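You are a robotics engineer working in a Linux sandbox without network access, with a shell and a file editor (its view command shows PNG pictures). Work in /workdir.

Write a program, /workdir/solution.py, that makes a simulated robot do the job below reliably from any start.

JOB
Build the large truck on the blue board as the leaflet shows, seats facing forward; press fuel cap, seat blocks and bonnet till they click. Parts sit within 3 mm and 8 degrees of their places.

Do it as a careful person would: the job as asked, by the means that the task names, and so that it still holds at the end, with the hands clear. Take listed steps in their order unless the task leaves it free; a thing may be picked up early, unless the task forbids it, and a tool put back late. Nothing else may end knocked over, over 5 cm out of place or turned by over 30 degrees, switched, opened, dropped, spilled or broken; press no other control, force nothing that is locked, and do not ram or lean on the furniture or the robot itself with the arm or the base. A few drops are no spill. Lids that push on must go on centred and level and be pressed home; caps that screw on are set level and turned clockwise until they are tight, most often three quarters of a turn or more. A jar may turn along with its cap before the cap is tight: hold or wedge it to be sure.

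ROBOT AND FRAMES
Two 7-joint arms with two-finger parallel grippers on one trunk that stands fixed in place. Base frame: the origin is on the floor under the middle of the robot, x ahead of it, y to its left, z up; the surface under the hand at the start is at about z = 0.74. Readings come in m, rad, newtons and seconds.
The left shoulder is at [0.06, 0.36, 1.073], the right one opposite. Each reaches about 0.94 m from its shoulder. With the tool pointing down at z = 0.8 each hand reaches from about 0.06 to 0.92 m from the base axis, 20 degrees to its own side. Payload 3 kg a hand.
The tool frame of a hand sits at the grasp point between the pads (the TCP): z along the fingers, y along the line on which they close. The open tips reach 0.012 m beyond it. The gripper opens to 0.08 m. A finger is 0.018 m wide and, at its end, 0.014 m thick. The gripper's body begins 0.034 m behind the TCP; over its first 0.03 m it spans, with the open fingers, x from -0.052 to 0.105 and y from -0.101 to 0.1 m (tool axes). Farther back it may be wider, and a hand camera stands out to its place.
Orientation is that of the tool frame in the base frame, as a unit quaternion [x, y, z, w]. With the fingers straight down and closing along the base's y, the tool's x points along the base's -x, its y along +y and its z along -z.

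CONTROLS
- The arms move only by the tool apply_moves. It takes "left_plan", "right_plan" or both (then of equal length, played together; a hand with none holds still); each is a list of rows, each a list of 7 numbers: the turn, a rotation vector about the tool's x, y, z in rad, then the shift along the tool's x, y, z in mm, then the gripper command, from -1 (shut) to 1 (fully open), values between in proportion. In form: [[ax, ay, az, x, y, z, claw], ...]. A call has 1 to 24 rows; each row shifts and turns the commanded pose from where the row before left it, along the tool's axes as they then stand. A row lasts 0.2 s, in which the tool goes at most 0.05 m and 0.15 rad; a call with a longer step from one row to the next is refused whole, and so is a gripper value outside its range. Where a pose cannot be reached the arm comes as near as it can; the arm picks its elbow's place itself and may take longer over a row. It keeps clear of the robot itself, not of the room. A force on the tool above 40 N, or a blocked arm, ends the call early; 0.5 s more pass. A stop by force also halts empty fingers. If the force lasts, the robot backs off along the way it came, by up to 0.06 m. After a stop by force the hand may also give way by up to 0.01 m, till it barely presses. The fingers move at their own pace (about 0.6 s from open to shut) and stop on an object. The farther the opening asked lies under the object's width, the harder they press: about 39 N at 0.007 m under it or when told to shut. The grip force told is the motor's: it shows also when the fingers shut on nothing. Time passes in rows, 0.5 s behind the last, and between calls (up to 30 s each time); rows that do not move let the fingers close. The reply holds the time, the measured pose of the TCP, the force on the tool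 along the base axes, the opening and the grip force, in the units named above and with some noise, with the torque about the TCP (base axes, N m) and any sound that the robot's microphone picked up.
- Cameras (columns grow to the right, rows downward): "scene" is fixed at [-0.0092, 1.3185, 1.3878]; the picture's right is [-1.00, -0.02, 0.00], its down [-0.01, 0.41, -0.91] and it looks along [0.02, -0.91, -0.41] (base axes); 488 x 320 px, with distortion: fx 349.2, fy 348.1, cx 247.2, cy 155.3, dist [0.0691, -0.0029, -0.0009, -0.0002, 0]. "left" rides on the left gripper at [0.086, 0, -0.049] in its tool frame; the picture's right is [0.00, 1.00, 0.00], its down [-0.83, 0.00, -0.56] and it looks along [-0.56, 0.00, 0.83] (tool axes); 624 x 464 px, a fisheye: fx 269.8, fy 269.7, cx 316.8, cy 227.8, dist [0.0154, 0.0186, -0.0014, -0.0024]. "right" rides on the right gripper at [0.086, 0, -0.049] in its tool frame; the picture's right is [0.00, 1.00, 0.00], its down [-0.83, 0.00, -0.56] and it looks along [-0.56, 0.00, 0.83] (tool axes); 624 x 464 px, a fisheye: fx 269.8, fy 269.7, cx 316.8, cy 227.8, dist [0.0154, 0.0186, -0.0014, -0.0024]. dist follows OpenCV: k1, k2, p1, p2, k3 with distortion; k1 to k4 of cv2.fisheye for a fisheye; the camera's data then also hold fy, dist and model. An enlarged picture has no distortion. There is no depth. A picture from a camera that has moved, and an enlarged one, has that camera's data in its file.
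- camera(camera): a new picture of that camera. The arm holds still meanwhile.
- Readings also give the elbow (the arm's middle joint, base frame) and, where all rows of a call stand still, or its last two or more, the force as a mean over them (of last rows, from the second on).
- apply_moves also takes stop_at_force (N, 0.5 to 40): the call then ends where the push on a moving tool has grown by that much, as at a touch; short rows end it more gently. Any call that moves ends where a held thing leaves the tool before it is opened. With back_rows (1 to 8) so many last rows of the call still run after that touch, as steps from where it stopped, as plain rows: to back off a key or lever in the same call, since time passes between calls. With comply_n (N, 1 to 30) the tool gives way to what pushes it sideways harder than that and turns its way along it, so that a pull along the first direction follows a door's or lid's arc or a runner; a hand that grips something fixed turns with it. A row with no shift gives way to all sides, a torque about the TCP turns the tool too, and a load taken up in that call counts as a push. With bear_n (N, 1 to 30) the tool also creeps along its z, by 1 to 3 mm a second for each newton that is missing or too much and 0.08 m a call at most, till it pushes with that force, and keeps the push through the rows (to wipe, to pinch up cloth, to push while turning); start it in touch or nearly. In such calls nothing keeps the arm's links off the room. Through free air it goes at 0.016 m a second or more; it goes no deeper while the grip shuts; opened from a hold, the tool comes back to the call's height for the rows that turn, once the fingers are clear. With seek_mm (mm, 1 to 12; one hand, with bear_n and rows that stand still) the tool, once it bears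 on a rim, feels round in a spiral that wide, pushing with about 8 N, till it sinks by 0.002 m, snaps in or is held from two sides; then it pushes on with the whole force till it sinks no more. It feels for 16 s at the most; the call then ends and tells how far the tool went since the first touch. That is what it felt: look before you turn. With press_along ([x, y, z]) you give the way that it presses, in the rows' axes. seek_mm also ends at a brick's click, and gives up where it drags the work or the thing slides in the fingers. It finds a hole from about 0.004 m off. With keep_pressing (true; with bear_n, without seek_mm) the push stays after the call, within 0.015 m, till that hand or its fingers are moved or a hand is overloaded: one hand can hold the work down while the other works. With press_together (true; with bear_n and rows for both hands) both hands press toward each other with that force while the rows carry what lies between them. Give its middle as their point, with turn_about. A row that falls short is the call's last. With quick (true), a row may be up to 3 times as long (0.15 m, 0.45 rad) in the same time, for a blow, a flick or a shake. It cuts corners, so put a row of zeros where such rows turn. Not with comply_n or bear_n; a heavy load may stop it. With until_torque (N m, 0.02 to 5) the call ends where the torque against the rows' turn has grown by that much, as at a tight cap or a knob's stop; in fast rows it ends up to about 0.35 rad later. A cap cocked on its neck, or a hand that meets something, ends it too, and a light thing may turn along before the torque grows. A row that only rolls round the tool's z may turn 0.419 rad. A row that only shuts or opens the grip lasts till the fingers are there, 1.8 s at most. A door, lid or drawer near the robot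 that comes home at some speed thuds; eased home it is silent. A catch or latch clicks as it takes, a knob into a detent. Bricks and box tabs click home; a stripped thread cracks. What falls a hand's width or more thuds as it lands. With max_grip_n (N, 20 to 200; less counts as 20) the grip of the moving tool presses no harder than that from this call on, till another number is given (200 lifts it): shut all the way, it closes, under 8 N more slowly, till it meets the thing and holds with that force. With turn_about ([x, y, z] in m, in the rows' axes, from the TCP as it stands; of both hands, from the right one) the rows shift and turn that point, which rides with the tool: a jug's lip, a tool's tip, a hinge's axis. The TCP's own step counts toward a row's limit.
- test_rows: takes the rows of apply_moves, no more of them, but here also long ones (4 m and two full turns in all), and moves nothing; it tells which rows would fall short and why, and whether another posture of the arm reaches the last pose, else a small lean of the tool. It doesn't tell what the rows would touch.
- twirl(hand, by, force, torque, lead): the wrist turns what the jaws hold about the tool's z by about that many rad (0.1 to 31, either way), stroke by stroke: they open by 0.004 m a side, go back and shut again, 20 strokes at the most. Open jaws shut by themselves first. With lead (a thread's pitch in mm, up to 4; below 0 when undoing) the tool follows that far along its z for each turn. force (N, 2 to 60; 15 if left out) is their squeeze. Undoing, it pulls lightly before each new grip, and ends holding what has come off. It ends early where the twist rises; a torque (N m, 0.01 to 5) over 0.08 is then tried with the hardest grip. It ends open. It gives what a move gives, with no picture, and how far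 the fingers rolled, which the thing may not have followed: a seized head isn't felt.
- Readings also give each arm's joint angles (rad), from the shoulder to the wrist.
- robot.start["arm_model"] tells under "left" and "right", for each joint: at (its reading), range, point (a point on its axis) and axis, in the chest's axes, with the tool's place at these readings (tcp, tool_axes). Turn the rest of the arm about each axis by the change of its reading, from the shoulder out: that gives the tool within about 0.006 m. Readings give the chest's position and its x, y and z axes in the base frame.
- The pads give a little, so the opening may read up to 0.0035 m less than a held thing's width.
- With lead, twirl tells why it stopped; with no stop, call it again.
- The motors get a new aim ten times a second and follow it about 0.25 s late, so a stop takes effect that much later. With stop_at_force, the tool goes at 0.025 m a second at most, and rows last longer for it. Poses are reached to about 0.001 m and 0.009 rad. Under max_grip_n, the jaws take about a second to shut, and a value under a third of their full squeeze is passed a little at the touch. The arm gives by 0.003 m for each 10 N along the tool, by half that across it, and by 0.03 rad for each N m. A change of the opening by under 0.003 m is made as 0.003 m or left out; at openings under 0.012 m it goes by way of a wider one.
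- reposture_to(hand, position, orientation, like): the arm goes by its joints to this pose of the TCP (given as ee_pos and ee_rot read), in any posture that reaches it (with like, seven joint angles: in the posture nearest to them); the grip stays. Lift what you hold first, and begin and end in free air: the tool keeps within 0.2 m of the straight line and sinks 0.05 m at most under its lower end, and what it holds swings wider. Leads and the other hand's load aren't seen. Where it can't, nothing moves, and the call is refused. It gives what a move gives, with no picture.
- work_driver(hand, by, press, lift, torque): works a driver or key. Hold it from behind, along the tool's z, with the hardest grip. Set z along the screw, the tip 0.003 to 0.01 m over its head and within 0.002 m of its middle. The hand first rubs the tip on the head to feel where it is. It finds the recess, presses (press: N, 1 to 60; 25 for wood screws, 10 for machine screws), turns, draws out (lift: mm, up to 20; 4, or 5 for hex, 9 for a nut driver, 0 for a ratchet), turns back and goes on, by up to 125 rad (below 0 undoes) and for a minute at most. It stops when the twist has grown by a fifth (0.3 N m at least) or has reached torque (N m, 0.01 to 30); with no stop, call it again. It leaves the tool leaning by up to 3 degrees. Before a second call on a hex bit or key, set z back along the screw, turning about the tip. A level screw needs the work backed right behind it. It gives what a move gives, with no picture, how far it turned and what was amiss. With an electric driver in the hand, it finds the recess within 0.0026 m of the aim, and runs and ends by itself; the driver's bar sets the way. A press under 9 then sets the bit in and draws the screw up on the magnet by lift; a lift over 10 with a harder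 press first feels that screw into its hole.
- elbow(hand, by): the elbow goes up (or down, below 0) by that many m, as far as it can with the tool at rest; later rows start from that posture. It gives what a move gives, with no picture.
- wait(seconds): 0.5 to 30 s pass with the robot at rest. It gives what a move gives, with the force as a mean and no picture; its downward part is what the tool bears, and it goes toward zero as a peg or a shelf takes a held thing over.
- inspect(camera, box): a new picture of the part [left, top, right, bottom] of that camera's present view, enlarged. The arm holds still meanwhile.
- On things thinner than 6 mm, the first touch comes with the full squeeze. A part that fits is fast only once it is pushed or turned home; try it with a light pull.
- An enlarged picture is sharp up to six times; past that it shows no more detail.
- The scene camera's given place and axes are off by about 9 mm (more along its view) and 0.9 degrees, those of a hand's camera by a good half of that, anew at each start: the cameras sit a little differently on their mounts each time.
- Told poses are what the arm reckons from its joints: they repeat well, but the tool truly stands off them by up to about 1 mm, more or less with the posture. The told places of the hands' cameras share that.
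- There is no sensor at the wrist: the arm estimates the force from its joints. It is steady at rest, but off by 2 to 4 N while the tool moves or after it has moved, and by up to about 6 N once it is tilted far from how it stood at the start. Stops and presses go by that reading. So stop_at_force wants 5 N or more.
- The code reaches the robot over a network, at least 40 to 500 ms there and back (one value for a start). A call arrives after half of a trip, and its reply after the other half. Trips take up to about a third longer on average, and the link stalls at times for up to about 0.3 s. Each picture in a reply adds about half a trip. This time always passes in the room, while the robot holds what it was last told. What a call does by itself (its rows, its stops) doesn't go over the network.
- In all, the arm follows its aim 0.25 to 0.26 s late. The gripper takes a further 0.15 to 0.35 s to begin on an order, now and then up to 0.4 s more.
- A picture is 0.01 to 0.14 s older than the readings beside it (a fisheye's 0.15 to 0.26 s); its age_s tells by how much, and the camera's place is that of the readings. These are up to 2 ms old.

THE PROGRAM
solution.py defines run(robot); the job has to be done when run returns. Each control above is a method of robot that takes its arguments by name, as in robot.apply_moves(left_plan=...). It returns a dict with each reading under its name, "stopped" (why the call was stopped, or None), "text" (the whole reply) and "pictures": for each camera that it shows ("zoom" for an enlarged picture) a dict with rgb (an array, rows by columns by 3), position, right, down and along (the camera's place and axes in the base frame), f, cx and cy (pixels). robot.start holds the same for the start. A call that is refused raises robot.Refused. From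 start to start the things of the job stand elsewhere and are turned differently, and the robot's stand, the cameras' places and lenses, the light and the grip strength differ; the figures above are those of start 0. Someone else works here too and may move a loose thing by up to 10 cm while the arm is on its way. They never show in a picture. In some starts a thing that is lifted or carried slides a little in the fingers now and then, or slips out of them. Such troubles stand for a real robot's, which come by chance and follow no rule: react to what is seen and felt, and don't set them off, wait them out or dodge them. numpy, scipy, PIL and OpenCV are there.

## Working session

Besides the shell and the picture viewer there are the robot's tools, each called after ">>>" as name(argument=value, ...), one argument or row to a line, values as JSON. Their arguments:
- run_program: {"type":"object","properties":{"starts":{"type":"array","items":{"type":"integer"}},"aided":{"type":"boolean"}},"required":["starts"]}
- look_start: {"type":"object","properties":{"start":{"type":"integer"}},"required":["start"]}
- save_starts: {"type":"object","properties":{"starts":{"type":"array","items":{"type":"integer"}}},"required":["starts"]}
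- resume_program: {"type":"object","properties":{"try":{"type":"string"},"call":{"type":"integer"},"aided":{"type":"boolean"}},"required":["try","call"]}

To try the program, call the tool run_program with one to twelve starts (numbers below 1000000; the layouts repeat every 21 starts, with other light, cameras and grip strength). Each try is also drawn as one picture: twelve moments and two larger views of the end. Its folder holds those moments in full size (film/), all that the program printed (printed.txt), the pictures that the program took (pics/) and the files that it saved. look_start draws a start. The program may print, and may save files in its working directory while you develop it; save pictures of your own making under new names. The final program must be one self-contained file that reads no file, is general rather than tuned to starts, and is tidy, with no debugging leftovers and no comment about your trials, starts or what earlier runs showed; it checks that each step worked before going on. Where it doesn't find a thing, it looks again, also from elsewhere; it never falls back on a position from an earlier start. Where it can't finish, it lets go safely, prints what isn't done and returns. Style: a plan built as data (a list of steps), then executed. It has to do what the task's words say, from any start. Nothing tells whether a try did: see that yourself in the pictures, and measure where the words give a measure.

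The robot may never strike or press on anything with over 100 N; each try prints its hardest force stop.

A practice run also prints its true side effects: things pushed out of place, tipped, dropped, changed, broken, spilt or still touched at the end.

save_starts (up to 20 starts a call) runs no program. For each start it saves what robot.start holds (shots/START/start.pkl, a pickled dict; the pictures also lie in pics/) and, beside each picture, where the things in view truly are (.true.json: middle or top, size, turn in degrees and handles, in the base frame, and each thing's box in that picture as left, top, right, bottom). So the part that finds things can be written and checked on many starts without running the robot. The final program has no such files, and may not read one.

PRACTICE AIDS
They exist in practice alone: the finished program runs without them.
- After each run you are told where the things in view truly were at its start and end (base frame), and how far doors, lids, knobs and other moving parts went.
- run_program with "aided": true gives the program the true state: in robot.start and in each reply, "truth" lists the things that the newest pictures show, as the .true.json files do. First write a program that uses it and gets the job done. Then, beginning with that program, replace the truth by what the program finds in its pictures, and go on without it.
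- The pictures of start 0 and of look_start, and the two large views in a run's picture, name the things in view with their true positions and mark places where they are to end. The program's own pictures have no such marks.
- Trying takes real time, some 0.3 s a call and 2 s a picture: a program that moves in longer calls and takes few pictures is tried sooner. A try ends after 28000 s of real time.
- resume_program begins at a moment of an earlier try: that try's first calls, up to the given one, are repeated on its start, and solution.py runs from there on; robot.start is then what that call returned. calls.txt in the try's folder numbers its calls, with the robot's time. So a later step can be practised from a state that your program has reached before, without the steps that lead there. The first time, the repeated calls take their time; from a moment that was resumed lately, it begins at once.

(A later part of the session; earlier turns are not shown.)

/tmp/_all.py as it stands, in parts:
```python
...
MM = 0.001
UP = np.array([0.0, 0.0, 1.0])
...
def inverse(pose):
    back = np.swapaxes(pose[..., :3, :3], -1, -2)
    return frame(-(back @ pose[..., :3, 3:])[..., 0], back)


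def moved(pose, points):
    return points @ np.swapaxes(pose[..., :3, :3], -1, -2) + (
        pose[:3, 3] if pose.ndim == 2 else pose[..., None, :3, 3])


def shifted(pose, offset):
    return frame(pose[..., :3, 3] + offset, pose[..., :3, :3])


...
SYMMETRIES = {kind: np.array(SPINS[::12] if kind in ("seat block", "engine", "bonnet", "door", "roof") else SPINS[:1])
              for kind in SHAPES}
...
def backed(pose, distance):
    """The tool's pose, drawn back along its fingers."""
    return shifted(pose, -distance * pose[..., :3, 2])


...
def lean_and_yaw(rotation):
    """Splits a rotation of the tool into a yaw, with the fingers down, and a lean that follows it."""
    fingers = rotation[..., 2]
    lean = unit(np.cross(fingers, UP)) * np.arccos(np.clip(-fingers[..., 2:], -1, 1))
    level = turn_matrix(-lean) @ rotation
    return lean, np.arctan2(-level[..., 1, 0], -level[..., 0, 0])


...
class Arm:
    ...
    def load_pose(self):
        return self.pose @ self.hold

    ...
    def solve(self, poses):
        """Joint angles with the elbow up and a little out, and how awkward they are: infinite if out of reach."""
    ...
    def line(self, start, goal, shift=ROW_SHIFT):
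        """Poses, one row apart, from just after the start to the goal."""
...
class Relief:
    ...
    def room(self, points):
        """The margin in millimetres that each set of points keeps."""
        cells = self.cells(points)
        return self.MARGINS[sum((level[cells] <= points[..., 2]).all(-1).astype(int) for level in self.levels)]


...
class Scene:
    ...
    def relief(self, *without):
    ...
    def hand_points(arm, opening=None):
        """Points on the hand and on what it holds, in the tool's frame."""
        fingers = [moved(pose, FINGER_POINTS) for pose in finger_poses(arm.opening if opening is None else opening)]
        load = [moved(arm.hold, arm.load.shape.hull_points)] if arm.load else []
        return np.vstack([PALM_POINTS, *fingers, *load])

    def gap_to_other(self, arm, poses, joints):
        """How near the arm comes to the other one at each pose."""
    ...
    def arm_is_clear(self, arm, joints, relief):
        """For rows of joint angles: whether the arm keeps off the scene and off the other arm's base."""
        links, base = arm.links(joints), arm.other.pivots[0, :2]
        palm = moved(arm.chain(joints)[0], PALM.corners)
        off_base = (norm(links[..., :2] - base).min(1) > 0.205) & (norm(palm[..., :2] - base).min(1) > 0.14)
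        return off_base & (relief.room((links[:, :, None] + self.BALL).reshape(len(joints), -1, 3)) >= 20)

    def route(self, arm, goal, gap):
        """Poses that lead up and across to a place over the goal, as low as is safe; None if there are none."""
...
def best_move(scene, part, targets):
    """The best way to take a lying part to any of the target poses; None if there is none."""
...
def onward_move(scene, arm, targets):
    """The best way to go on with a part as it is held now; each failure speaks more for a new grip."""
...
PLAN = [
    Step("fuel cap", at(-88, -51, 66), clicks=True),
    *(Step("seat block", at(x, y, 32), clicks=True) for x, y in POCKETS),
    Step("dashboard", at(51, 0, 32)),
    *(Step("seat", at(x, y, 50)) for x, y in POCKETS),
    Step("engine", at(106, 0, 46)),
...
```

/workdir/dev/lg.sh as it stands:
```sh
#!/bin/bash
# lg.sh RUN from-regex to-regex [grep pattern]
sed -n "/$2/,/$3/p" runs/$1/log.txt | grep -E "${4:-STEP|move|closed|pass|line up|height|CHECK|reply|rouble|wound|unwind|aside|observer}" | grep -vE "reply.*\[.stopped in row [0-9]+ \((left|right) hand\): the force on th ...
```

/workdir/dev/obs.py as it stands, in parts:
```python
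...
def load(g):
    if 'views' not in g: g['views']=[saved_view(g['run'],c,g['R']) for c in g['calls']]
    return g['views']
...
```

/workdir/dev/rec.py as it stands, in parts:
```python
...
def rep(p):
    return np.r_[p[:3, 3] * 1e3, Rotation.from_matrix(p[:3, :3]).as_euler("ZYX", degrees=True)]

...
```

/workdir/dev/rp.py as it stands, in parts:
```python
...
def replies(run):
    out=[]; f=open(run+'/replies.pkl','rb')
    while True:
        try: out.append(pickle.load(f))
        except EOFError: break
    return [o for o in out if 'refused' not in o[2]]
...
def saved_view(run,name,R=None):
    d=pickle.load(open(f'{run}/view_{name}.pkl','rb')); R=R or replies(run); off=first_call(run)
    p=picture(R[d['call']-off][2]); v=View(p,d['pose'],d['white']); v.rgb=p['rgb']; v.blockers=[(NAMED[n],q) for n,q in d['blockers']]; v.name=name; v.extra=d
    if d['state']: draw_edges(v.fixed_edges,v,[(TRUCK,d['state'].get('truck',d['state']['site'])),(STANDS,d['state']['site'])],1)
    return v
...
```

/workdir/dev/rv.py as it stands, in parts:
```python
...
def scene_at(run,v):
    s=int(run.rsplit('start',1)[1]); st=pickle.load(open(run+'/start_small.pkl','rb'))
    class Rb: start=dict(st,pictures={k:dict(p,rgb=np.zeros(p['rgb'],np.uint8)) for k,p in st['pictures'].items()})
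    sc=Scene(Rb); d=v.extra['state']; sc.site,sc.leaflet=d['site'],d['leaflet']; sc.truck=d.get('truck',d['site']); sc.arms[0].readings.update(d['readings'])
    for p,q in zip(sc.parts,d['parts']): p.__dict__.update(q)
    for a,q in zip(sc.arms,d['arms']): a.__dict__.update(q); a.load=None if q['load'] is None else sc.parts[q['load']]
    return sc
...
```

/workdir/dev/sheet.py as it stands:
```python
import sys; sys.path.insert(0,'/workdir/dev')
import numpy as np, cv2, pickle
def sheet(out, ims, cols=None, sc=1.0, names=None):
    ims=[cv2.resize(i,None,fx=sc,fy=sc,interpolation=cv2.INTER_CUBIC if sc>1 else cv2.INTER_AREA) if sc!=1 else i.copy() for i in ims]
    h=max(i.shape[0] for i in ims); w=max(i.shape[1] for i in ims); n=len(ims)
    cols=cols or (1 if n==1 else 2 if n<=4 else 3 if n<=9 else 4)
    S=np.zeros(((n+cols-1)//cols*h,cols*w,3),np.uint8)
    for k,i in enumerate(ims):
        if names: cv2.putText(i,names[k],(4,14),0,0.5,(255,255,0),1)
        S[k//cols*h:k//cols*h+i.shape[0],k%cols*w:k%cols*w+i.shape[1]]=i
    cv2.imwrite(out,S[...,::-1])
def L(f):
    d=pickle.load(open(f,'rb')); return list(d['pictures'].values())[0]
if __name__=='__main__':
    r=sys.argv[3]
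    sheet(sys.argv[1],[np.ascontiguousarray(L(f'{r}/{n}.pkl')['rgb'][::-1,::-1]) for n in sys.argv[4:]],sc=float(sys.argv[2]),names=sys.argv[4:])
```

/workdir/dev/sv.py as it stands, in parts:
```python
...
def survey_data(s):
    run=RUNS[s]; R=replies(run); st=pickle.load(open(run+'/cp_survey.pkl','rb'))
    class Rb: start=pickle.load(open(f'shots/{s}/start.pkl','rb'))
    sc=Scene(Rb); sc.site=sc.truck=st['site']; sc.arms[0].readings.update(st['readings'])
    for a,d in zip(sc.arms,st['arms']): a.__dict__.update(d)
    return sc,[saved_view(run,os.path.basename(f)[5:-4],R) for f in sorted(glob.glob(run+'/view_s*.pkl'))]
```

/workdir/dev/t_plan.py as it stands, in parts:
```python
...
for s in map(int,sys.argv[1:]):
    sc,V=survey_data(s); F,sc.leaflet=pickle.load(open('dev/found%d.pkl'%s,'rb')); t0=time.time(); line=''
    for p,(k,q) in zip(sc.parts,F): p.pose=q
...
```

```bash
cd /workdir; W=190 dev/lg.sh 025_start9 "STEP 17 " "ZZZ" "." | grep -v " look " | head -90; echo; W=190 dev/lg.sh 025_start8 "STEP 13 " "ZZZ" "." | grep -v " look " | head -40
```

```text
[1163] === STEP 17 door
[1165] refit door 0.0 [-1.3 0.2 -1.7 -80.5 6.7 -6.87]
[1165] Trouble the door was not where it had been 
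[1175] identify door False 0.0 [27.1 -60.9 32.8 1.3 -0.5 -4.4 ]
[1175] identify door True 0.2 [-105.5 38.8 59.9 -179.7 0.9 4.62]
[1177] refit door 0.0 [2.1 -3.5 -0.2 -53.8 -54.7 36.28]
[1177] Trouble the door was not where it had been 
[1185] identify door False 0.0 [29.7 -55.1 31.3 3.2 -6.9 -0.28]
[1185] identify door True 0.2 [-174.6 161.5 69.7 -176.0 10.1 158.08]
[1187] refit door 0.0 [-4.9 -0.8 -2.3 -0.6 -114.7 53.79]
[1187] Trouble the door was not where it had been 
[1195] identify door False 0.1 [-247.5 84.0 3.6 -1.1 7.0 -1.99]
[1195] identify door True 0.6 [-267.3 50.8 8.4 89 -11.5 90.49]
[1197] refit door 0.5 [0.0 0.3 -1.3 -8.1 -6.4 2.64]
[1198] unwind left [0.7 0.2 -0.3 2.4 0.1 0.5 -3.51]
[1200] unwound left 1 [0.5 0.2 0.91] [-0.2 0.1 0.5 2.3 -0.1 0.6 -3.3 ]
[1202] refit door 0.6 [-0.3 -0.1 0.0 4.9 8.4 -0.37]
[1202] joint 0.5 [-0.2 -0.1 -0.1 1.3 3.5 -1.55] [-267.5 50.5 7.0 89.1 -11.6 90.1 ]
[1202] move 7.6 [('left', 72, ([20., 8., 36., 135., 0., -90.])), ('right', 4, ([-5., 0., 70., 0., -15., 180.]))]
[1207] refit door 0.2 [-0.9 0.1 -2.3 -22.1 -15.9 -7.89]
[1207] joint 0.5 [-0.0 -0.0 -0.0 -0.2 0.1 0.14] [-267.5 50.5 6.9 89.1 -11.6 90.08]
[1209] closed 71.3 72.0 [-0.2 -0 -1.2 -0 -0.9 0 ] 20.1
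[1214] unwind right [-0.4 -0.1 -0.3 2.2 -0.0 1.0 -0.18]
[1215] unwound right 0 [0.4 -0.7 1.07] [-1.2 -0.1 0.4 2.2 0.0 1.0 -0.3 ]
[1215] Trouble the right hand has no clear way 
[1220] Trouble the right hand has no clear way 
[1225] Trouble the right hand has no clear way 
[1230] Trouble the right hand has no clear way 
[1235] Trouble the right hand has no clear way 
[1240] Trouble the right hand has no clear way 
[1245] Trouble the right hand has no clear way 

[512] === STEP 13 windscreen
[515] refit windscreen 0.4 [-0.1 2.1 0.4 12.4 1.2 0.44]
[515] move 0.6 [('left', 4, ([-0., 0., 54., -90., -0., -180.]))]
[518] refit windscreen 0.5 [0.4 -2.2 -0.0 -69.6 -5.1 -3.28]
[520] closed 3.6 4.0 [0.1 -0 0.0 0 1.6 0 ] 19.8
[523] DROP windscreen [-216.8 -70.5 129.4 -0.0 0 -0.12]
[524] reply left [-0.9 -1.4 0 ] ['heard: thud']
[525] Trouble the left hand was stopped: the held thing left the tool 
[533] identify windscreen False 0.0 [-377.3 -110.0 0.2 -0 9.3 -0.06]
[533] identify windscreen True 0.1 [-158.8 -5.2 114.6 89.2 4.1 68.57]
[560] identify windscreen False 0.0 [-378.5 -110.0 -5.6 0.0 5.6 -0.25]
[595] identify windscreen False 0.0 [-373.6 -109.7 0.6 -0.0 1.1 -0.29]
[595] identify windscreen True 0.1 [-70.4 200.6 95.5 91.1 -10.3 95.69]
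[617] unwind right [-2.7 -0.9 2.2 1.3 0.9 1.5 0.53]
[618] unwound right 0 [0.7 -0.4 0.95] [-0.5 0.7 0.5 1.3 -0.0 1.3 0.98]
[622] identify windscreen False 0.0 [-371.9 -109.3 0.4 -0.0 -2.8 -0.23]
[657] identify windscreen False 0.0 [-373.4 -108.3 -0.8 -0.0 0.7 -0.74]
[657] identify windscreen True 0.1 [-70.2 200.1 95.9 91.8 -10.5 96.06]
[657] Trouble no windscreen is to be seen 
[680] unwind right [-2.7 -0.9 2.2 1.2 0.9 1.5 0.53]
[681] unwound right 0 [0.7 -0.4 0.95] [-0.5 0.7 0.5 1.3 -0.0 1.3 1 ]
[685] identify windscreen False 0.0 [-372.3 -109.2 0.3 -0.2 -2.1 -0.11]
[720] identify windscreen False 0.0 [-373.3 -108.4 -1.1 0.0 0.3 -0.69]
[720] identify windscreen True 0.1 [-69.9 200.6 95.4 91.1 -10.5 95.43]
[720] Trouble no windscreen is to be seen 
```

```bash
cd /workdir; export OMP_NUM_THREADS=1 OPENBLAS_NUM_THREADS=1; python3 dev/rv.py 025_start8 527 529 531 533 545 548; W=190 dev/lg.sh 025_start9 "STEP 16 " "STEP 17" "." | grep -v " look " | head -60
```

```text
[1101] === STEP 16 door
[1103] refit door 0.6 [-4.0 1.1 0.3 -7.7 -0.5 -25.19]
[1105] refit door 0.5 [-0.3 -0.9 -0.7 -9.6 19.9 0.52]
[1105] joint 0.5 [0.0 -0.5 -0.1 -4.8 -0.8 -2.36] [-422.7 122.9 2.9 71.5 -0.3 -94.84]
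[1105] move 4.1 [('left', 50, ([-0., -8., 12., 90., 90., 0.])), ('right', 4, ([0., 0., 64., 0., 0., 180.]))]
[1109] refit door 0.5 [0.5 1.9 -0.8 9.5 -0.5 -0.48]
[1109] joint 0.4 [0.1 0.7 0.3 4.3 0.8 3.59] [-423.4 123 3.3 71.7 -0.1 -94.62]
[1111] closed 49.3 50.0 [-0.0 0 -0.4 -0 0.9 -0 ] 20.7
[1112] reply left [0.4 1.4 -0.9] [': the held thing left the tool; the commanded pose is now the measured one']
[1112] Trouble the door slipped out of the fingers 
[1120] identify door False 0.1 [-245.5 87.0 -0.0 1.2 -3.7 2.96]
[1120] identify door True 0.5 [-420.8 120.7 1.9 71.8 -0.1 -94.21]
[1122] refit door 0.6 [0.4 0.5 1.3 -7.8 1.9 2.14]
[1124] refit door 0.5 [-0.6 -1.0 -1 -15.4 21.5 -0.68]
[1124] joint 0.5 [0.0 -0.4 -0.1 -3.3 -0.7 -1.29] [-421.0 121.2 3.1 71.8 -0.2 -94.85]
[1124] move 4.1 [('left', 50, ([-0., -8., 12., 90., 90., 0.])), ('right', 4, ([0., 0., 64., 0., 0., 180.]))]
[1128] refit door 0.5 [0.3 1.8 -0.9 6.0 -0.4 -1.05]
[1128] joint 0.4 [-0.0 0.5 0.3 0.9 2.4 0.64] [-421.6 121.1 3.5 71.9 -0.0 -94.84]
[1130] closed 49.0 50.0 [-0.1 -0 -0.1 0 -0.5 0 ] 20.9
[1137] load door 0.4 282 [-0.8 0.1 0.3 -10 7.7 -1.29]
[1137] pass 0.7 106 [-0.0 -0.1 0.0 -0.8 -0.2 0.69]
[1139] closed 4.1 4.0 [0.3 -0 -0.6 0 -3.7 0 ] 20.7
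[1149] load door 0.6 179 [0.0 0.2 0.3 -1.8 4.1 -4.4 ]
[1149] line up [0.5 0.4 88.5 -9.1 6.8 9.18]
[1152] load door 0.6 189 [-0.0 0.1 -0.1 0.4 -1.3 -2.66]
[1152] line up [0.0 0.0 78.1 -1.1 -3.6 2.98]
[1155] load door 0.7 146 [0.0 0.2 0.1 -2.8 0.4 1.79]
[1155] line up [-0.0 1.1 33.8 -0.6 -2.0 1.11]
[1157] height [0.1 0.4 0.2 3.6 -0.6 1.12] [-0.9 0 2.8]
[1163] CHECK door 0.7 0.7 146 [-0.0 0.0 -0.0 1.3 3.1 -0.65]
[1163] checkpoint s17
[1163] === STEP 17 door
```

View /tmp/a.png

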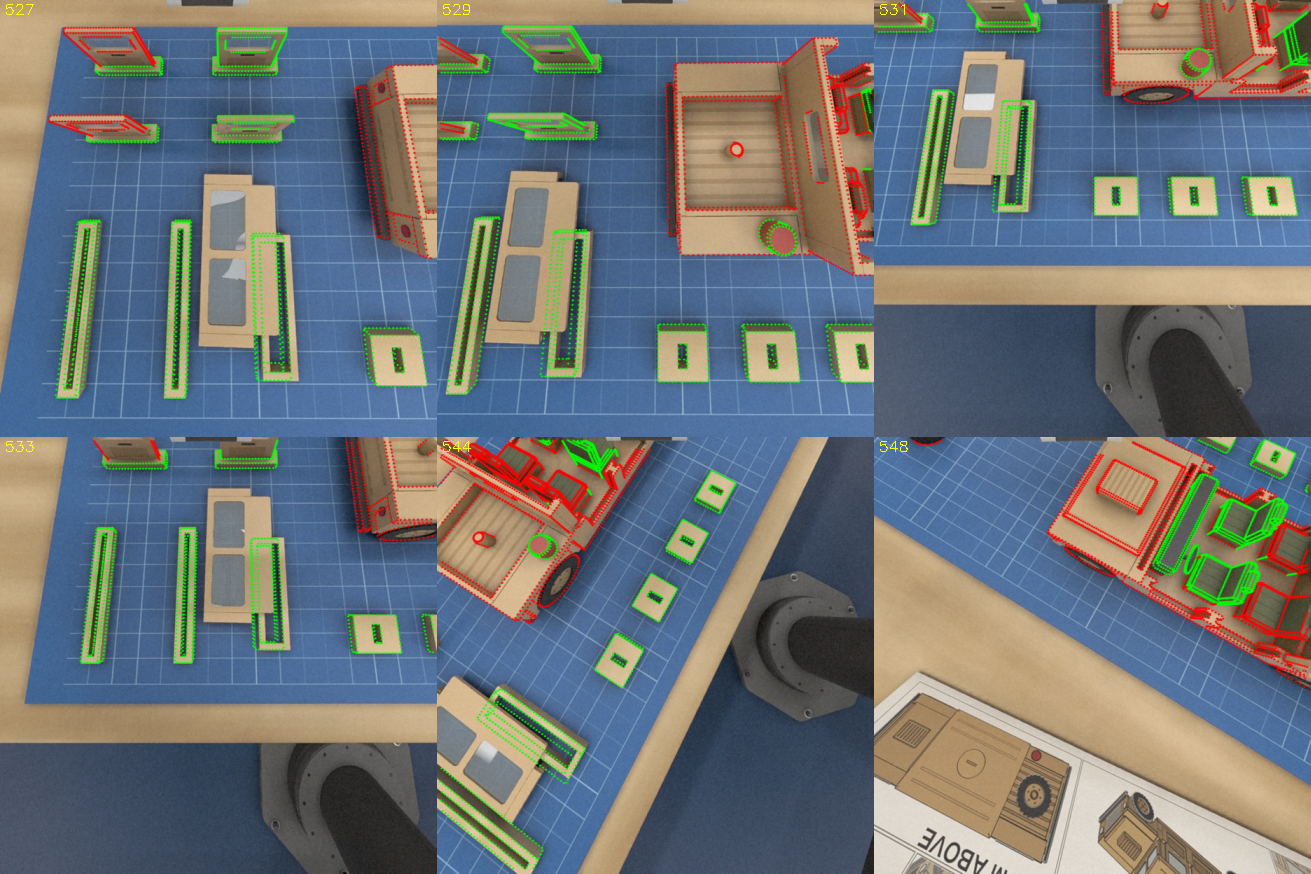

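```bash
cd /workdir; export OMP_NUM_THREADS=1 OPENBLAS_NUM_THREADS=1; cat dev/rp.py; sed -n 1,200p dev/build.py; ls dev; python3 dev/rp.py runs/025_start1 813 820 -j | cut -c1-260
```

```text
from lib import *
def replies(run):
    out=[]; f=open(run+'/replies.pkl','rb')
    while True:
        try: out.append(pickle.load(f))
        except EOFError: break
    return [o for o in out if 'refused' not in o[2]]
def picture(r):
    p=list(r['pictures'].values())[0]; return dict(p,rgb=cv2.imdecode(p['rgb'],1))
NAMED=dict(SHAPES,TRUCK=TRUCK,STANDS=STANDS,BOARD=BOARD,PALM=PALM,FINGER=FINGER,LEAFLET=LEAFLET,PALM_FRONT=PALM_FRONT)
def saved_view(run,name,R=None):
    d=pickle.load(open(f'{run}/view_{name}.pkl','rb')); R=R or replies(run); off=first_call(run)
    p=picture(R[d['call']-off][2]); v=View(p,d['pose'],d['white']); v.rgb=p['rgb']; v.blockers=[(NAMED[n],q) for n,q in d['blockers']]; v.name=name; v.extra=d
    if d['state']: draw_edges(v.fixed_edges,v,[(TRUCK,d['state'].get('truck',d['state']['site'])),(STANDS,d['state']['site'])],1)
    return v
def first_call(run):
    return int(open(run+'/first.txt').read()) if os.path.exists(run+'/first.txt') else 0
def rep(p): return np.r_[p[:3,3]*1e3,Rotation.from_matrix(p[:3,:3]).as_euler('ZYX',degrees=True)]
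if __name__=='__main__':
    R=replies(sys.argv[1]); off=first_call(sys.argv[1]); a,b=(int(sys.argv[2]),int(sys.argv[3])) if len(sys.argv)>2 else (off,off+len(R))
    for i in range(max(a-off,0),min(b-off+1,len(R))):
        n,kw,r=R[i]; h=next((k[:-5] for k in kw if k.endswith('_plan')),kw.get('hand',kw.get('camera')))
        s='%d %s %s'%(i+off,n[:7],(h or '-')[0])
        if h and h+'_ee_pos' in r:
            T=frame(r[h+'_ee_pos'],Rotation.from_quat(r[h+'_ee_rot']).as_matrix()); le,ya=lean_and_yaw(T[:3,:3])
            s+=' t%.1f n%d p%s lean%.1f yaw%.1f F%s o%.1f'%(r['t'],len(kw.get(h+'_plan',[])),np.round(T[:3,3]*1e3,1),np.degrees(norm(le)),np.degrees(ya),np.round(r[h+'_force'],0),r[h+'_opening']*1e3)
            if '-j' in sys.argv: s+=' q%s'%np.array(r[h+'_joint angles'])
            s+=' '+' '.join('%s=%s'%(k,np.round(v,1)) for k,v in kw.items() if not k.endswith('_plan') and k!='hand')
            keys=set(r)-{'stopped','text','t','chest position','chest axes','head pan, tilt','pictures'}
            s+=' '.join(' %s:%s'%(k,r[k]) for k in keys if not k.startswith(('left_','right_')))
            if r['stopped']: s+=' STOP '+str(r['stopped'])[:110]
            if '-t' in sys.argv: s+='\n   '+' | '.join(l for l in r['text'].splitlines() if not l.startswith(('left_','right_','chest','head','t:')))
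        elif n=='test_rows': s+=' '+r['text'][:200].replace('\n',' ')
        print(s)
"""build.py final | build.py dev/main_x.py [checkpoint.pkl]"""
import sys, glob, base64, zlib, pickle
src=''.join(open(f).read() for f in sorted(glob.glob('/workdir/src/*.py')))
if sys.argv[1]=='final':
    src=''.join(l for l in src.splitlines(True) if not l.rstrip().endswith('#dev'))
else:
    src+=open('/workdir/dev/rec.py').read()
    if len(sys.argv)>2:
        st=pickle.load(open(sys.argv[2],'rb')); st['start']=pickle.load(open(sys.argv[2].rsplit('/',1)[0]+'/start_small.pkl','rb')); print('resume at call',st['calls'])
        src+='\nSTATE=pickle.loads(zlib.decompress(base64.b64decode(%r)))\n'%base64.b64encode(zlib.compress(pickle.dumps(st)))
    else: src+='\nSTATE=None\n'
    src+='''
def begin(robot):
    if STATE:
        Recorder.calls = STATE["calls"]; open("first.txt", "w").write(str(Recorder.calls))
        start = dict(STATE["start"]); start.update({k: v for k, v in STATE["readings"].items()}); start.update({k: v for k, v in robot.start.items() if k not in ("pictures", "arm_model")})
        start["pictures"] = {k: dict(p, rgb=np.zeros(p["rgb"], np.uint8)) for k, p in start["pictures"].items()}
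        rec = Recorder(robot); rec.start = start
        pickle.dump(STATE["start"], open("start_small.pkl", "wb"))
        scene = Scene(rec); restore(scene, STATE)
        return scene
    pickle.dump(dict(robot.start, pictures={k: dict(p, rgb=p["rgb"].shape) for k, p in robot.start["pictures"].items()}), open("start_small.pkl", "wb"))
    return Scene(Recorder(robot))
'''+open(sys.argv[1]).read()
compile(src,'solution.py','exec'); open('/workdir/solution.py','w').write(src); print(len(src.splitlines()),'lines')
base.py
build.py
cal0.py
cal1.py
cal2.py
drift.py
drop_hook.py
ed.py
found0.pkl
found1.pkl
found2.pkl
found3.pkl
found4.pkl
found5.pkl
found6.pkl
found7.pkl
found8.pkl
found9.pkl
jj.py
lg.sh
lib.py
m0.py
m1.py
main_drop.py
main_exp.py
main_survey.py
mk_replay.py
mv.py
obs.py
ortho.py
poses.pkl
rec.py
rp.py
rv.py
sheet.py
st.sh
sv.py
t_alike.py
t_find.py
t_loc.py
t_plan.py
tri.py
tri2.py
tri3.py
v.py
x0.npy
x1.npy
x1l.npy
zz.py
813 apply_m r t1942.8 n9 p[287.3 -98.7 765.1] lean29.4 yaw122.1 F[-0. -1.  3.] o65.5 q[ 0.47  0.36  0.46  2.61 -1.07  0.74 -0.21] stop_at_force=10 right joints allow a turn about the tool's z of:[2.269, -3.491]
814 apply_m r t1944.3 n2 p[287.3 -98.6 764.7] lean29.4 yaw122.1 F[-0. -1.  3.] o57.5 q[ 0.47  0.36  0.46  2.61 -1.07  0.74 -0.2 ] max_grip_n=20 right joints allow a turn about the tool's z of:[2.269, -3.491]
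815 apply_m r t1946.4 n7 p[286.9 -99.1 784.8] lean29.4 yaw122.1 F[-0. -2.  2.] o57.2 q[ 0.45  0.29  0.49  2.64 -1.    0.75 -0.27] stop_at_force=15 right joints allow a turn about the tool's z of:[2.443, -3.491]
816 apply_m l t1948.9 n1 p[ 420.6  699.7 1064.2] lean0.1 yaw30.0 F[ 2. -1. -2.] o20.0 q[-1.16 -0.16  0.39  2.26  0.07  1.03 -0.28]  left joints allow a turn about the tool's z of:[3.316, -2.443]
817 apply_m r t1954.7 n24 p[ 404.5 -162.6  882.2] lean33.3 yaw9.2 F[-2. -1.  2.] o57.2 q[ 0.38 -0.07  0.09  2.76  1.38  0.49 -0.95]  right joints allow a turn about the tool's z of:[2.967, -2.618]
818 apply_m r t1956.9 n8 p[ 442.  -182.8  905. ] lean52.0 yaw-26.9 F[-1.  0.  3.] o57.2 q[ 0.24 -0.   -0.06  2.66  1.37  0.91 -0.49]  right joints allow a turn about the tool's z of:[2.443, -3.142]
819 apply_m l t1960.9 n1 p[ 420.6  699.7 1064.2] lean0.1 yaw30.0 F[ 1.  0. -2.] o20.0 q[-1.16 -0.16  0.39  2.26  0.07  1.03 -0.28]  left joints allow a turn about the tool's z of:[3.316, -2.443]
820 apply_m r t1962.0 n2 p[ 442.1 -182.6  905. ] lean52.0 yaw-26.5 F[ 0. -0.  3.] o57.2 q[ 0.24  0.   -0.06  2.65  1.35  0.92 -0.48]  right joints allow a turn about the tool's z of:[2.443, -3.142]
```

```bash
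cd /workdir; export OMP_NUM_THREADS=1 OPENBLAS_NUM_THREADS=1; cat dev/lib.py dev/rec.py dev/main_drop.py | head -120; cat > /tmp/h1.py <<'E'
import sys; sys.path.insert(0,'/workdir/dev')
from rv import *
run='runs/'+sys.argv[1]; R=replies(run); vcall,kind,call=int(sys.argv[2]),sys.argv[3],int(sys.argv[4])
v=saved_view(run,vcall,R); sc=scene_at(run,v)
part=next(p for p in sc.parts if p.kind==kind and not p.built and p.pose is not None)
step=[s for s in PLAN if s.kind==kind][-1]
tg=sc.truck@step.place@SYMMETRIES[kind]
m=best_move(sc,part,tg); print(m.cost,[(g.arm.hand,rep(g.grasp).round()) for g in m.grips],rep(inverse(sc.site)@m.meeting))
g,t=m.grips; a=g.arm; a.load,a.hold,a.width,part.pose=part,inverse(g.grasp),g.width,None
a.readings.update(R[call][2])
m=onward_move(sc,a,tg); g,t=m.grips; print(m.cost,[(g.arm.hand,rep(g.grasp).round()) for g in m.grips],rep(inverse(sc.site)@m.meeting), rep(inverse(sc.site)@a.load_pose))
b=t.arm; goal=backed(a.load_pose@t.grasp,0.1); print('goal',rep(goal),lean_and_yaw(goal[:3,:3]))
j,aw=b.solve(goal[None]); print(j,aw,sc.arm_is_clear(b,j,sc.relief()),sc.gap_to_other(b,goal[None],j),sc.relief().room(moved(goal,sc.hand_points(b))))
for lift in (0,.025,.05,.1,.15,.2):
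    G=shifted(goal,lift*UP); j,aw=b.solve(G[None]); print(lift,aw,sc.arm_is_clear(b,j,sc.relief()),sc.gap_to_other(b,G[None],j))
P=np.array(b.line(b.pose,goal)); j,aw=b.solve(P); print(aw.round(1)); print(sc.arm_is_clear(b,j,sc.relief())); print((sc.gap_to_other(b,P,j)*1e3).round())
print(sc.route(b,goal,10*MM) is not None)
E
python3 /tmp/h1.py 025_start1 812 windscreen 818; python3 /tmp/h1.py 025_start9 1207 door 1215
```

```text
import sys, os, glob, pickle, time
sys.path.insert(0,'/workdir/dev')
_src=''.join(open(f).read() for f in sorted(glob.glob('/workdir/src/*.py')))
open('/tmp/_all.py','w').write(_src)
exec(compile(_src,'/tmp/_all.py','exec'))
from sheet import sheet, L
np.set_printoptions(precision=2,suppress=True,linewidth=170)
def told(p):
    u,_,v=np.linalg.svd(np.stack([p['right'],p['down'],p['along']],1)); return frame(p['position'],u@v)
def mkview(f,x):
    p=L(f); v=View(p,told(p)@nudge(x,np.zeros(3))); v.rgb=p['rgb']; v.name=os.path.basename(f)[:-4]; return v
def overlay(v,items,obst=(),gamma=0.75,crop=None,sc=1):
    im=(255*(v.rgb/255.)**gamma).astype(np.uint8)
    im=cv2.resize(im,None,fx=sc,fy=sc,interpolation=cv2.INTER_CUBIC)
    allp=[]
    for k,(s,p) in enumerate(items):
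        idx=visible_edges(v,s,p,[o for j,o in enumerate(items) if j!=k and o[0] is not BOARD]+list(obst))
        uv=(v.project(moved(p,s.points[idx]))[0]+0.5)*sc-0.5; allp.append(uv)
        for a in uv: cv2.circle(im,(int(a[0]*16),int(a[1]*16)),14,(255,0,0) if k%2==0 else (0,255,0),-1,cv2.LINE_AA,4)
    if crop and len(allp[0]):
        c=(allp[0].min(0)+allp[0].max(0))/2; h=max((allp[0].max(0)-allp[0].min(0)).max()/2+15,30)
        im=cv2.resize(cv2.getRectSubPix(im,(int(2*h),int(2*h)),tuple(map(float,c))),(crop,crop),interpolation=cv2.INTER_AREA)
    return np.ascontiguousarray(im[::-1,::-1])
def edge_report(obs,shape,obst=(),width=0.5e-3,minn=6,thr=0.0):
    """obs: list of (view,pose). prints per straight edge the offset that the pictures show"""
    key=np.round(np.c_[shape.points-shape.tangents*(shape.points*shape.tangents).sum(1,keepdims=True),np.abs(shape.tangents)*1e-3]*1e3,1)+0.0
    keys,gid=np.unique(key,axis=0,return_inverse=True); gid=gid.ravel()
    off=np.zeros((len(keys),3))
    for w in (width,width/2,0.25e-3):
        A=np.zeros((len(keys),3,3)); b=np.zeros((len(keys),3)); n=np.zeros(len(keys)); m=np.zeros(len(keys))
        for v,p in obs:
            idx=visible_edges(v,shape,p,obst)
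            if not len(idx): continue
            P=moved(p,shape.points[idx]); M=Matches(v,P,shape.tangents[idx]@p[:3,:3].T,3*width)
            g,me,sl=M.choose(P+off[gid[idx]]@p[:3,:3].T,w); sl=sl@p[:3,:3]
            np.add.at(A,gid[idx],me[:,None,None]*sl[:,:,None]*sl[:,None]); np.add.at(b,gid[idx],(me*g)[:,None]*sl); np.add.at(n,gid[idx],1); np.add.at(m,gid[idx],me)
        off+=np.linalg.solve(A+np.eye(3)*(0.03*m+1e-3)[:,None,None],b[...,None])[...,0]
    out=[]
    for k in np.lexsort(keys.T):
        if n[k]<minn or keys[k,3:].max()<0.99 or abs(off[k]).max()*1e3<thr: continue
        ax=keys[k,3:].argmax(); o=[i for i in range(3) if i!=ax]
        out.append('%s(%.1f,%.1f)>(%.1f,%.1f)s%d'%('xyz'[ax],*keys[k,o],*(keys[k,o]+off[k,o]*1e3),10*m[k]/n[k]))
    print(' '.join(out))
SITE0=at(465,65,745,yaw=-90)
def rep(p): return np.r_[p[:3,3]*1e3,Rotation.from_matrix(p[:3,:3]).as_euler('ZYX',degrees=True)]
def log(*a): print(*[np.round(x,2) if isinstance(x,(np.ndarray,float)) else x for x in a])


# ================================================================ DEV ONLY
import pickle, time, traceback, base64, zlib
_T0 = time.time()
_LOG = open("log.txt", "w")
def log(*a):
    print("[%d %.0fs]" % (Recorder.calls, Recorder.t), *[np.round(x, 2) if isinstance(x, (np.ndarray, float)) else x for x in a], file=_LOG, flush=True)
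np.set_printoptions(precision=2, suppress=True, linewidth=200)
def rep(p):
    return np.r_[p[:3, 3] * 1e3, Rotation.from_matrix(p[:3, :3]).as_euler("ZYX", degrees=True)]

class Recorder:
    calls = 0; t = 0.0
    def __init__(self, robot):
        self.robot = robot; self.start = robot.start; self.Refused = robot.Refused
        self.file = open("replies.pkl", "wb"); self.dump("start", {}, robot.start)
    def dump(self, name, kw, reply):
        r = dict(reply)
        if r.get("pictures"):
            r["pictures"] = {k: dict(p, rgb=cv2.imencode(".png", p["rgb"], [cv2.IMWRITE_PNG_COMPRESSION, 1])[1]) for k, p in r["pictures"].items()}
        pickle.dump((name, kw, r), self.file); self.file.flush()
    def __getattr__(self, name):
        def call(**kw):
            try:
                reply = getattr(self.robot, name)(**kw)
            except self.robot.Refused as e:
                self.dump(name, kw, {"refused": str(e)}); log("REFUSED", name, e); raise
            Recorder.calls += 1; Recorder.t = reply.get("t", Recorder.t)
            self.dump(name, kw, reply)
            return reply
        return call

def _names():
    d = {id(s): k for k, s in SHAPES.items()}
    d.update({id(globals()[k]): k for k in ("TRUCK", "STANDS", "BOARD", "PALM", "FINGER", "LEAFLET", "PALM_FRONT")})
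    return d
def state_of(scene):
    return dict(site=scene.site, truck=scene.truck, leaflet=scene.leaflet, readings={k: v for k, v in scene.arms[0].readings.items() if k not in ("pictures", "arm_model")},
                parts=[dict(p.__dict__) for p in scene.parts], calls=Recorder.calls,
                arms=[dict({k: getattr(a, k) for k in ("mount", "mount_error", "error", "white", "aim_opening", "hold", "width")}, load=a.load and scene.parts.index(a.load)) for a in scene.arms])
def restore(scene, st, readings=False):
    scene.site, scene.leaflet, scene.truck = st["site"], st["leaflet"], st.get("truck", st["site"])
    if readings: scene.arms[0].readings.update(st["readings"])
    for p, d in zip(scene.parts, st["parts"]): p.__dict__.update(d)
    for a, d in zip(scene.arms, st["arms"]):
        a.__dict__.update(d); a.load = None if d["load"] is None else scene.parts[d["load"]]
def checkpoint(scene, name):
    pickle.dump(state_of(scene), open("cp_%s.pkl" % name, "wb")); log("checkpoint", name)
def save_view(view, name=None, scene=None):
    n = _names()
    pickle.dump(dict(call=Recorder.calls, pose=view.pose, white=view.white, blockers=[(n[id(s)], p) for s, p in view.blockers], state=scene and state_of(scene)), open("view_%s.pkl" % (name or Recorder.calls), "wb"))
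import warnings; warnings.filterwarnings("ignore", "Gimbal")
LAST = 99
DROP = {"armed": False}
_follow = Arm.follow
def _dropping_follow(self, poses, **options):
    if DROP["armed"] and self.load and not options and len(poses) >= 6 and not self.other.load:
        DROP["armed"] = False
        k = max(1, int(DROP["share"] * len(poses)))
        _follow(self, poses[:k])
        aim = self.aim_opening
        log("DROP", self.load.kind, rep(inverse(DROP["scene"].site) @ self.load_pose))
        self.aim_opening = min(FULL_OPENING, self.opening + 0.012); _follow(self, [self.pose] * 2)
        self.aim_opening = aim; _follow(self, [self.pose] * 2)
        return "the held thing left the tool"
    return _follow(self, poses, **options)
Arm.follow = _dropping_follow
def run(robot):
    scene = begin(robot)
    if not STATE:
        calibrate(scene); checkpoint(scene, "cal")
        survey(scene); checkpoint(scene, "s0")
    k = 0
6.328793074254931 [('right', array([  8.,  16.,  29., -60.,   0.,  90.])), ('left', array([ -0., -10.,  55.,  90., -30., 180.]))] [248.38 -44.94 132.68 -39.1  -45.    -0.  ]
6.426749991198023 [('right', array([  8.,  16.,  29., -60.,   0.,  90.])), ('left', array([ -0., -10.,  55.,  90., -30., 180.]))] [248.38 -44.94 132.68 -39.1  -45.    -0.  ] [248.48 -45.06 133.15 -39.98 -44.97   0.52]
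goal [436.22 -67.49 978.76 -17.49 -21.06 130.77] (array([-0.92,  0.  ,  0.  ]), np.float64(2.6663943350467774))
[[ 0.22  0.1   0.56  2.34  1.56  0.56 -3.59]] [inf] [ True] [0.06] 20
0 [inf] [ True] [0.06]
0.025 [inf] [ True] [0.06]
0.05 [inf] [ True] [0.06]
0.1 [inf] [ True] [0.07]
0.15 [inf] [ True] [0.1]
0.2 [inf] [ True] [0.13]
[0.  0.  0.  0.  0.  0.  0.  0.  0.  0.  0.  0.  0.1 0.1 0.1 0.2 0.2 0.2 0.3 0.3 0.3 0.3 0.3 0.3 0.3 0.3 0.3 0.2 0.2 0.4 0.9 1.7 inf inf inf inf inf]
[ True  True  True  True  True  True  True  True  True  True  True  True  True  True  True  True  True  True  True  True  True  True  True  True  True  True  True  True
  True  True  True  True  True  True  True  True  True]
[503. 486. 470. 456. 443. 431. 414. 398. 383. 368. 359. 359. 360. 353. 341. 330. 315. 301. 287. 275. 261. 246. 231. 217. 212. 202. 186. 171. 156. 141. 131. 118. 106.
  92.  80.  67.  57.]
False
7.663639743311855 [('left', array([ 20.,   8.,  36., 135.,   0., -90.])), ('right', array([ -5.,   0.,  70.,   0., -15., 180.]))] [-23.54  61.39 122.8  112.22 -20.53  36.21]
5.2396563482382765 [('left', array([ 20.,   8.,  36., 135.,   0., -90.])), ('right', array([ -5.,   0.,  70.,   0., -15., 180.]))] [-23.54  61.39 122.8  112.22 -20.53  36.21] [-24.63  61.71 123.58 112.37 -20.9   36.24]
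goal [ 543.37  -80.26  983.61   11.79  -32.66 -139.  ] (array([ 0.83, -0.3 ,  0.  ]), np.float64(-2.7176992701372136))
[[-0.1   0.05  0.57  2.38  1.55  0.53 -3.59]] [inf] [ True] [0.05] 20
0 [inf] [ True] [0.05]
0.025 [inf] [ True] [0.04]
0.05 [inf] [ True] [0.05]
0.1 [inf] [ True] [0.09]
0.15 [inf] [ True] [0.12]
0.2 [inf] [ True] [0.16]
[0.  0.  0.  0.  0.  0.  0.  0.  0.  0.  0.  0.  0.  0.  0.  0.1 0.1 0.1 0.1 0.1 0.1 0.1 0.1 0.1 0.1 0.1 0.2 0.6 1.3 inf inf inf inf inf inf inf]
[ True  True  True  True  True  True  True  True  True  True  True  True  True  True  True  True  True  True  True  True  True  True  True  True  True  True  True  True
  True  True  True  True  True  True  True  True]
[473. 460. 447. 435. 423. 412. 402. 392. 381. 369. 357. 347. 337. 327. 318. 304. 290. 275. 261. 246. 232. 219. 205. 192. 179. 167. 155. 144. 132. 119. 107.  95.  83.
  71.  60.  48.]
False
```

```bash
cd /workdir; export OMP_NUM_THREADS=1 OPENBLAS_NUM_THREADS=1; cat dev/sv.py; cat > /tmp/lay.py <<'E'
import sys; sys.path.insert(0,'/workdir/dev')
from sv import *
ims=[]
for s in range(10):
    sc,V=survey_data(s); F,sc.leaflet=pickle.load(open('dev/found%d.pkl'%s,'rb'))
    for p,(k,q) in zip(sc.parts,F): p.pose=q
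    h=sc.relief().heights-0.74
    im=cv2.applyColorMap((np.clip(h/0.1,0,1)**0.6*255).astype(np.uint8),cv2.COLORMAP_VIRIDIS)[150:700,180:1220][::-1,::-1,::-1]
    ims.append(np.ascontiguousarray(im)); print(s,rep(sc.site)[:2].round(),rep(inverse(sc.site)@sc.leaflet).round())
sheet('/tmp/a.png',ims,names=[str(i) for i in range(10)],sc=0.5)
E
python3 /tmp/lay.py
```

```text
from rp import *
import json
RUNS={s:('runs/010_start%d' if s<2 else 'runs/011_start%d')%s for s in range(10)}
KIND={'black dashboard':'dashboard','green truck seat':'seat','grey engine block':'engine','truck windscreen':'windscreen','cab back panel':'back panel','cab door panel':'door','cab roof':'roof','large spare tyre':'spare tyre','red fuel cap':'fuel cap','slotted seat block':'seat block'}
def truth(s):
    out={}
    for c in ('scene','left','right'):
        for t in json.load(open(f'shots/{s}/pics/000_{c}.true.json'))['things']:
            out[tuple(t['centre'])]=(KIND.get(t['name'],'bonnet' if 'bonnet' in t['name'] else t['name']),np.array(t['centre']),t['yaw'],t.get('tilt',0))
    return list(out.values())
def survey_data(s):
    run=RUNS[s]; R=replies(run); st=pickle.load(open(run+'/cp_survey.pkl','rb'))
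    class Rb: start=pickle.load(open(f'shots/{s}/start.pkl','rb'))
    sc=Scene(Rb); sc.site=sc.truck=st['site']; sc.arms[0].readings.update(st['readings'])
    for a,d in zip(sc.arms,st['arms']): a.__dict__.update(d)
    return sc,[saved_view(run,os.path.basename(f)[5:-4],R) for f in sorted(glob.glob(run+'/view_s*.pkl'))]Traceback (most recent call last):
  File "/tmp/lay.py", line 5, in <module>
    sc,V=survey_data(s); F,sc.leaflet=pickle.load(open('dev/found%d.pkl'%s,'rb'))
         ~~~~~~~~~~~^^^
  File "/workdir/dev/sv.py", line 16, in survey_data
    return sc,[saved_view(run,os.path.basename(f)[5:-4],R) for f in sorted(glob.glob(run+'/view_s*.pkl'))]
               ~~~~~~~~~~^^^^^^^^^^^^^^^^^^^^^^^^^^^^^^^^^
  File "/workdir/dev/rp.py", line 14, in saved_view
    if d['state']: draw_edges(v.fixed_edges,v,[(TRUCK,d['state'].get('truck',d['state']['site'])),(STANDS,d['state']['site'])],1)
       ~^^^^^^^^^
KeyError: 'state'
```

View /tmp/a.png

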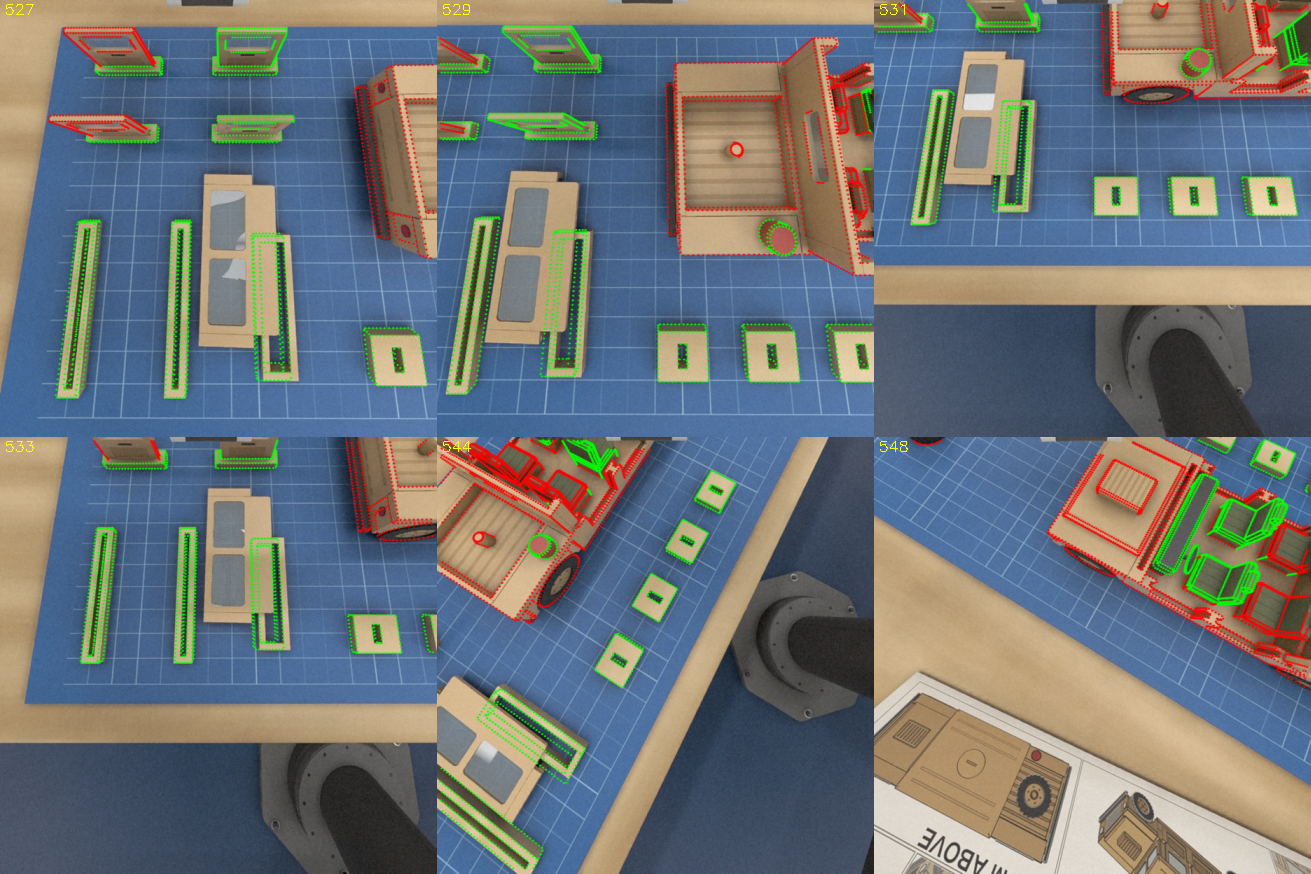

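```bash
cd /workdir; export OMP_NUM_THREADS=1 OPENBLAS_NUM_THREADS=1; sed -i "s/if d\['state'\]: draw_edges/if d.get('state'): draw_edges/" dev/rp.py; python3 /tmp/lay.py
```

```text
0 [466.  65.] [  0. 216.  -5.  -2.   0.   0.]
1 [465.  65.] [ 40. 198.  -5.  -8.   0.   0.]
2 [414. 115.] [-30. 201.  -5.   0.   0.   0.]
3 [415.  65.] [-40. 207.  -5.  -4.   0.   0.]
4 [465.  65.] [-70. 204.  -5.   4.   0.   0.]
5 [465. -84.] [-110.  198.   -5.  -10.    0.    0.]
6 [565.  15.] [-50. 210.  -5. -10.   0.   0.]
7 [466. -84.] [-20. 276.  -5.  -2.   0.   0.]
8 [615.  65.] [-10. 201.  -5.   8.   0.   0.]
9 [516.  15.] [-10. 216.  -5.   8.   0.   0.]
```

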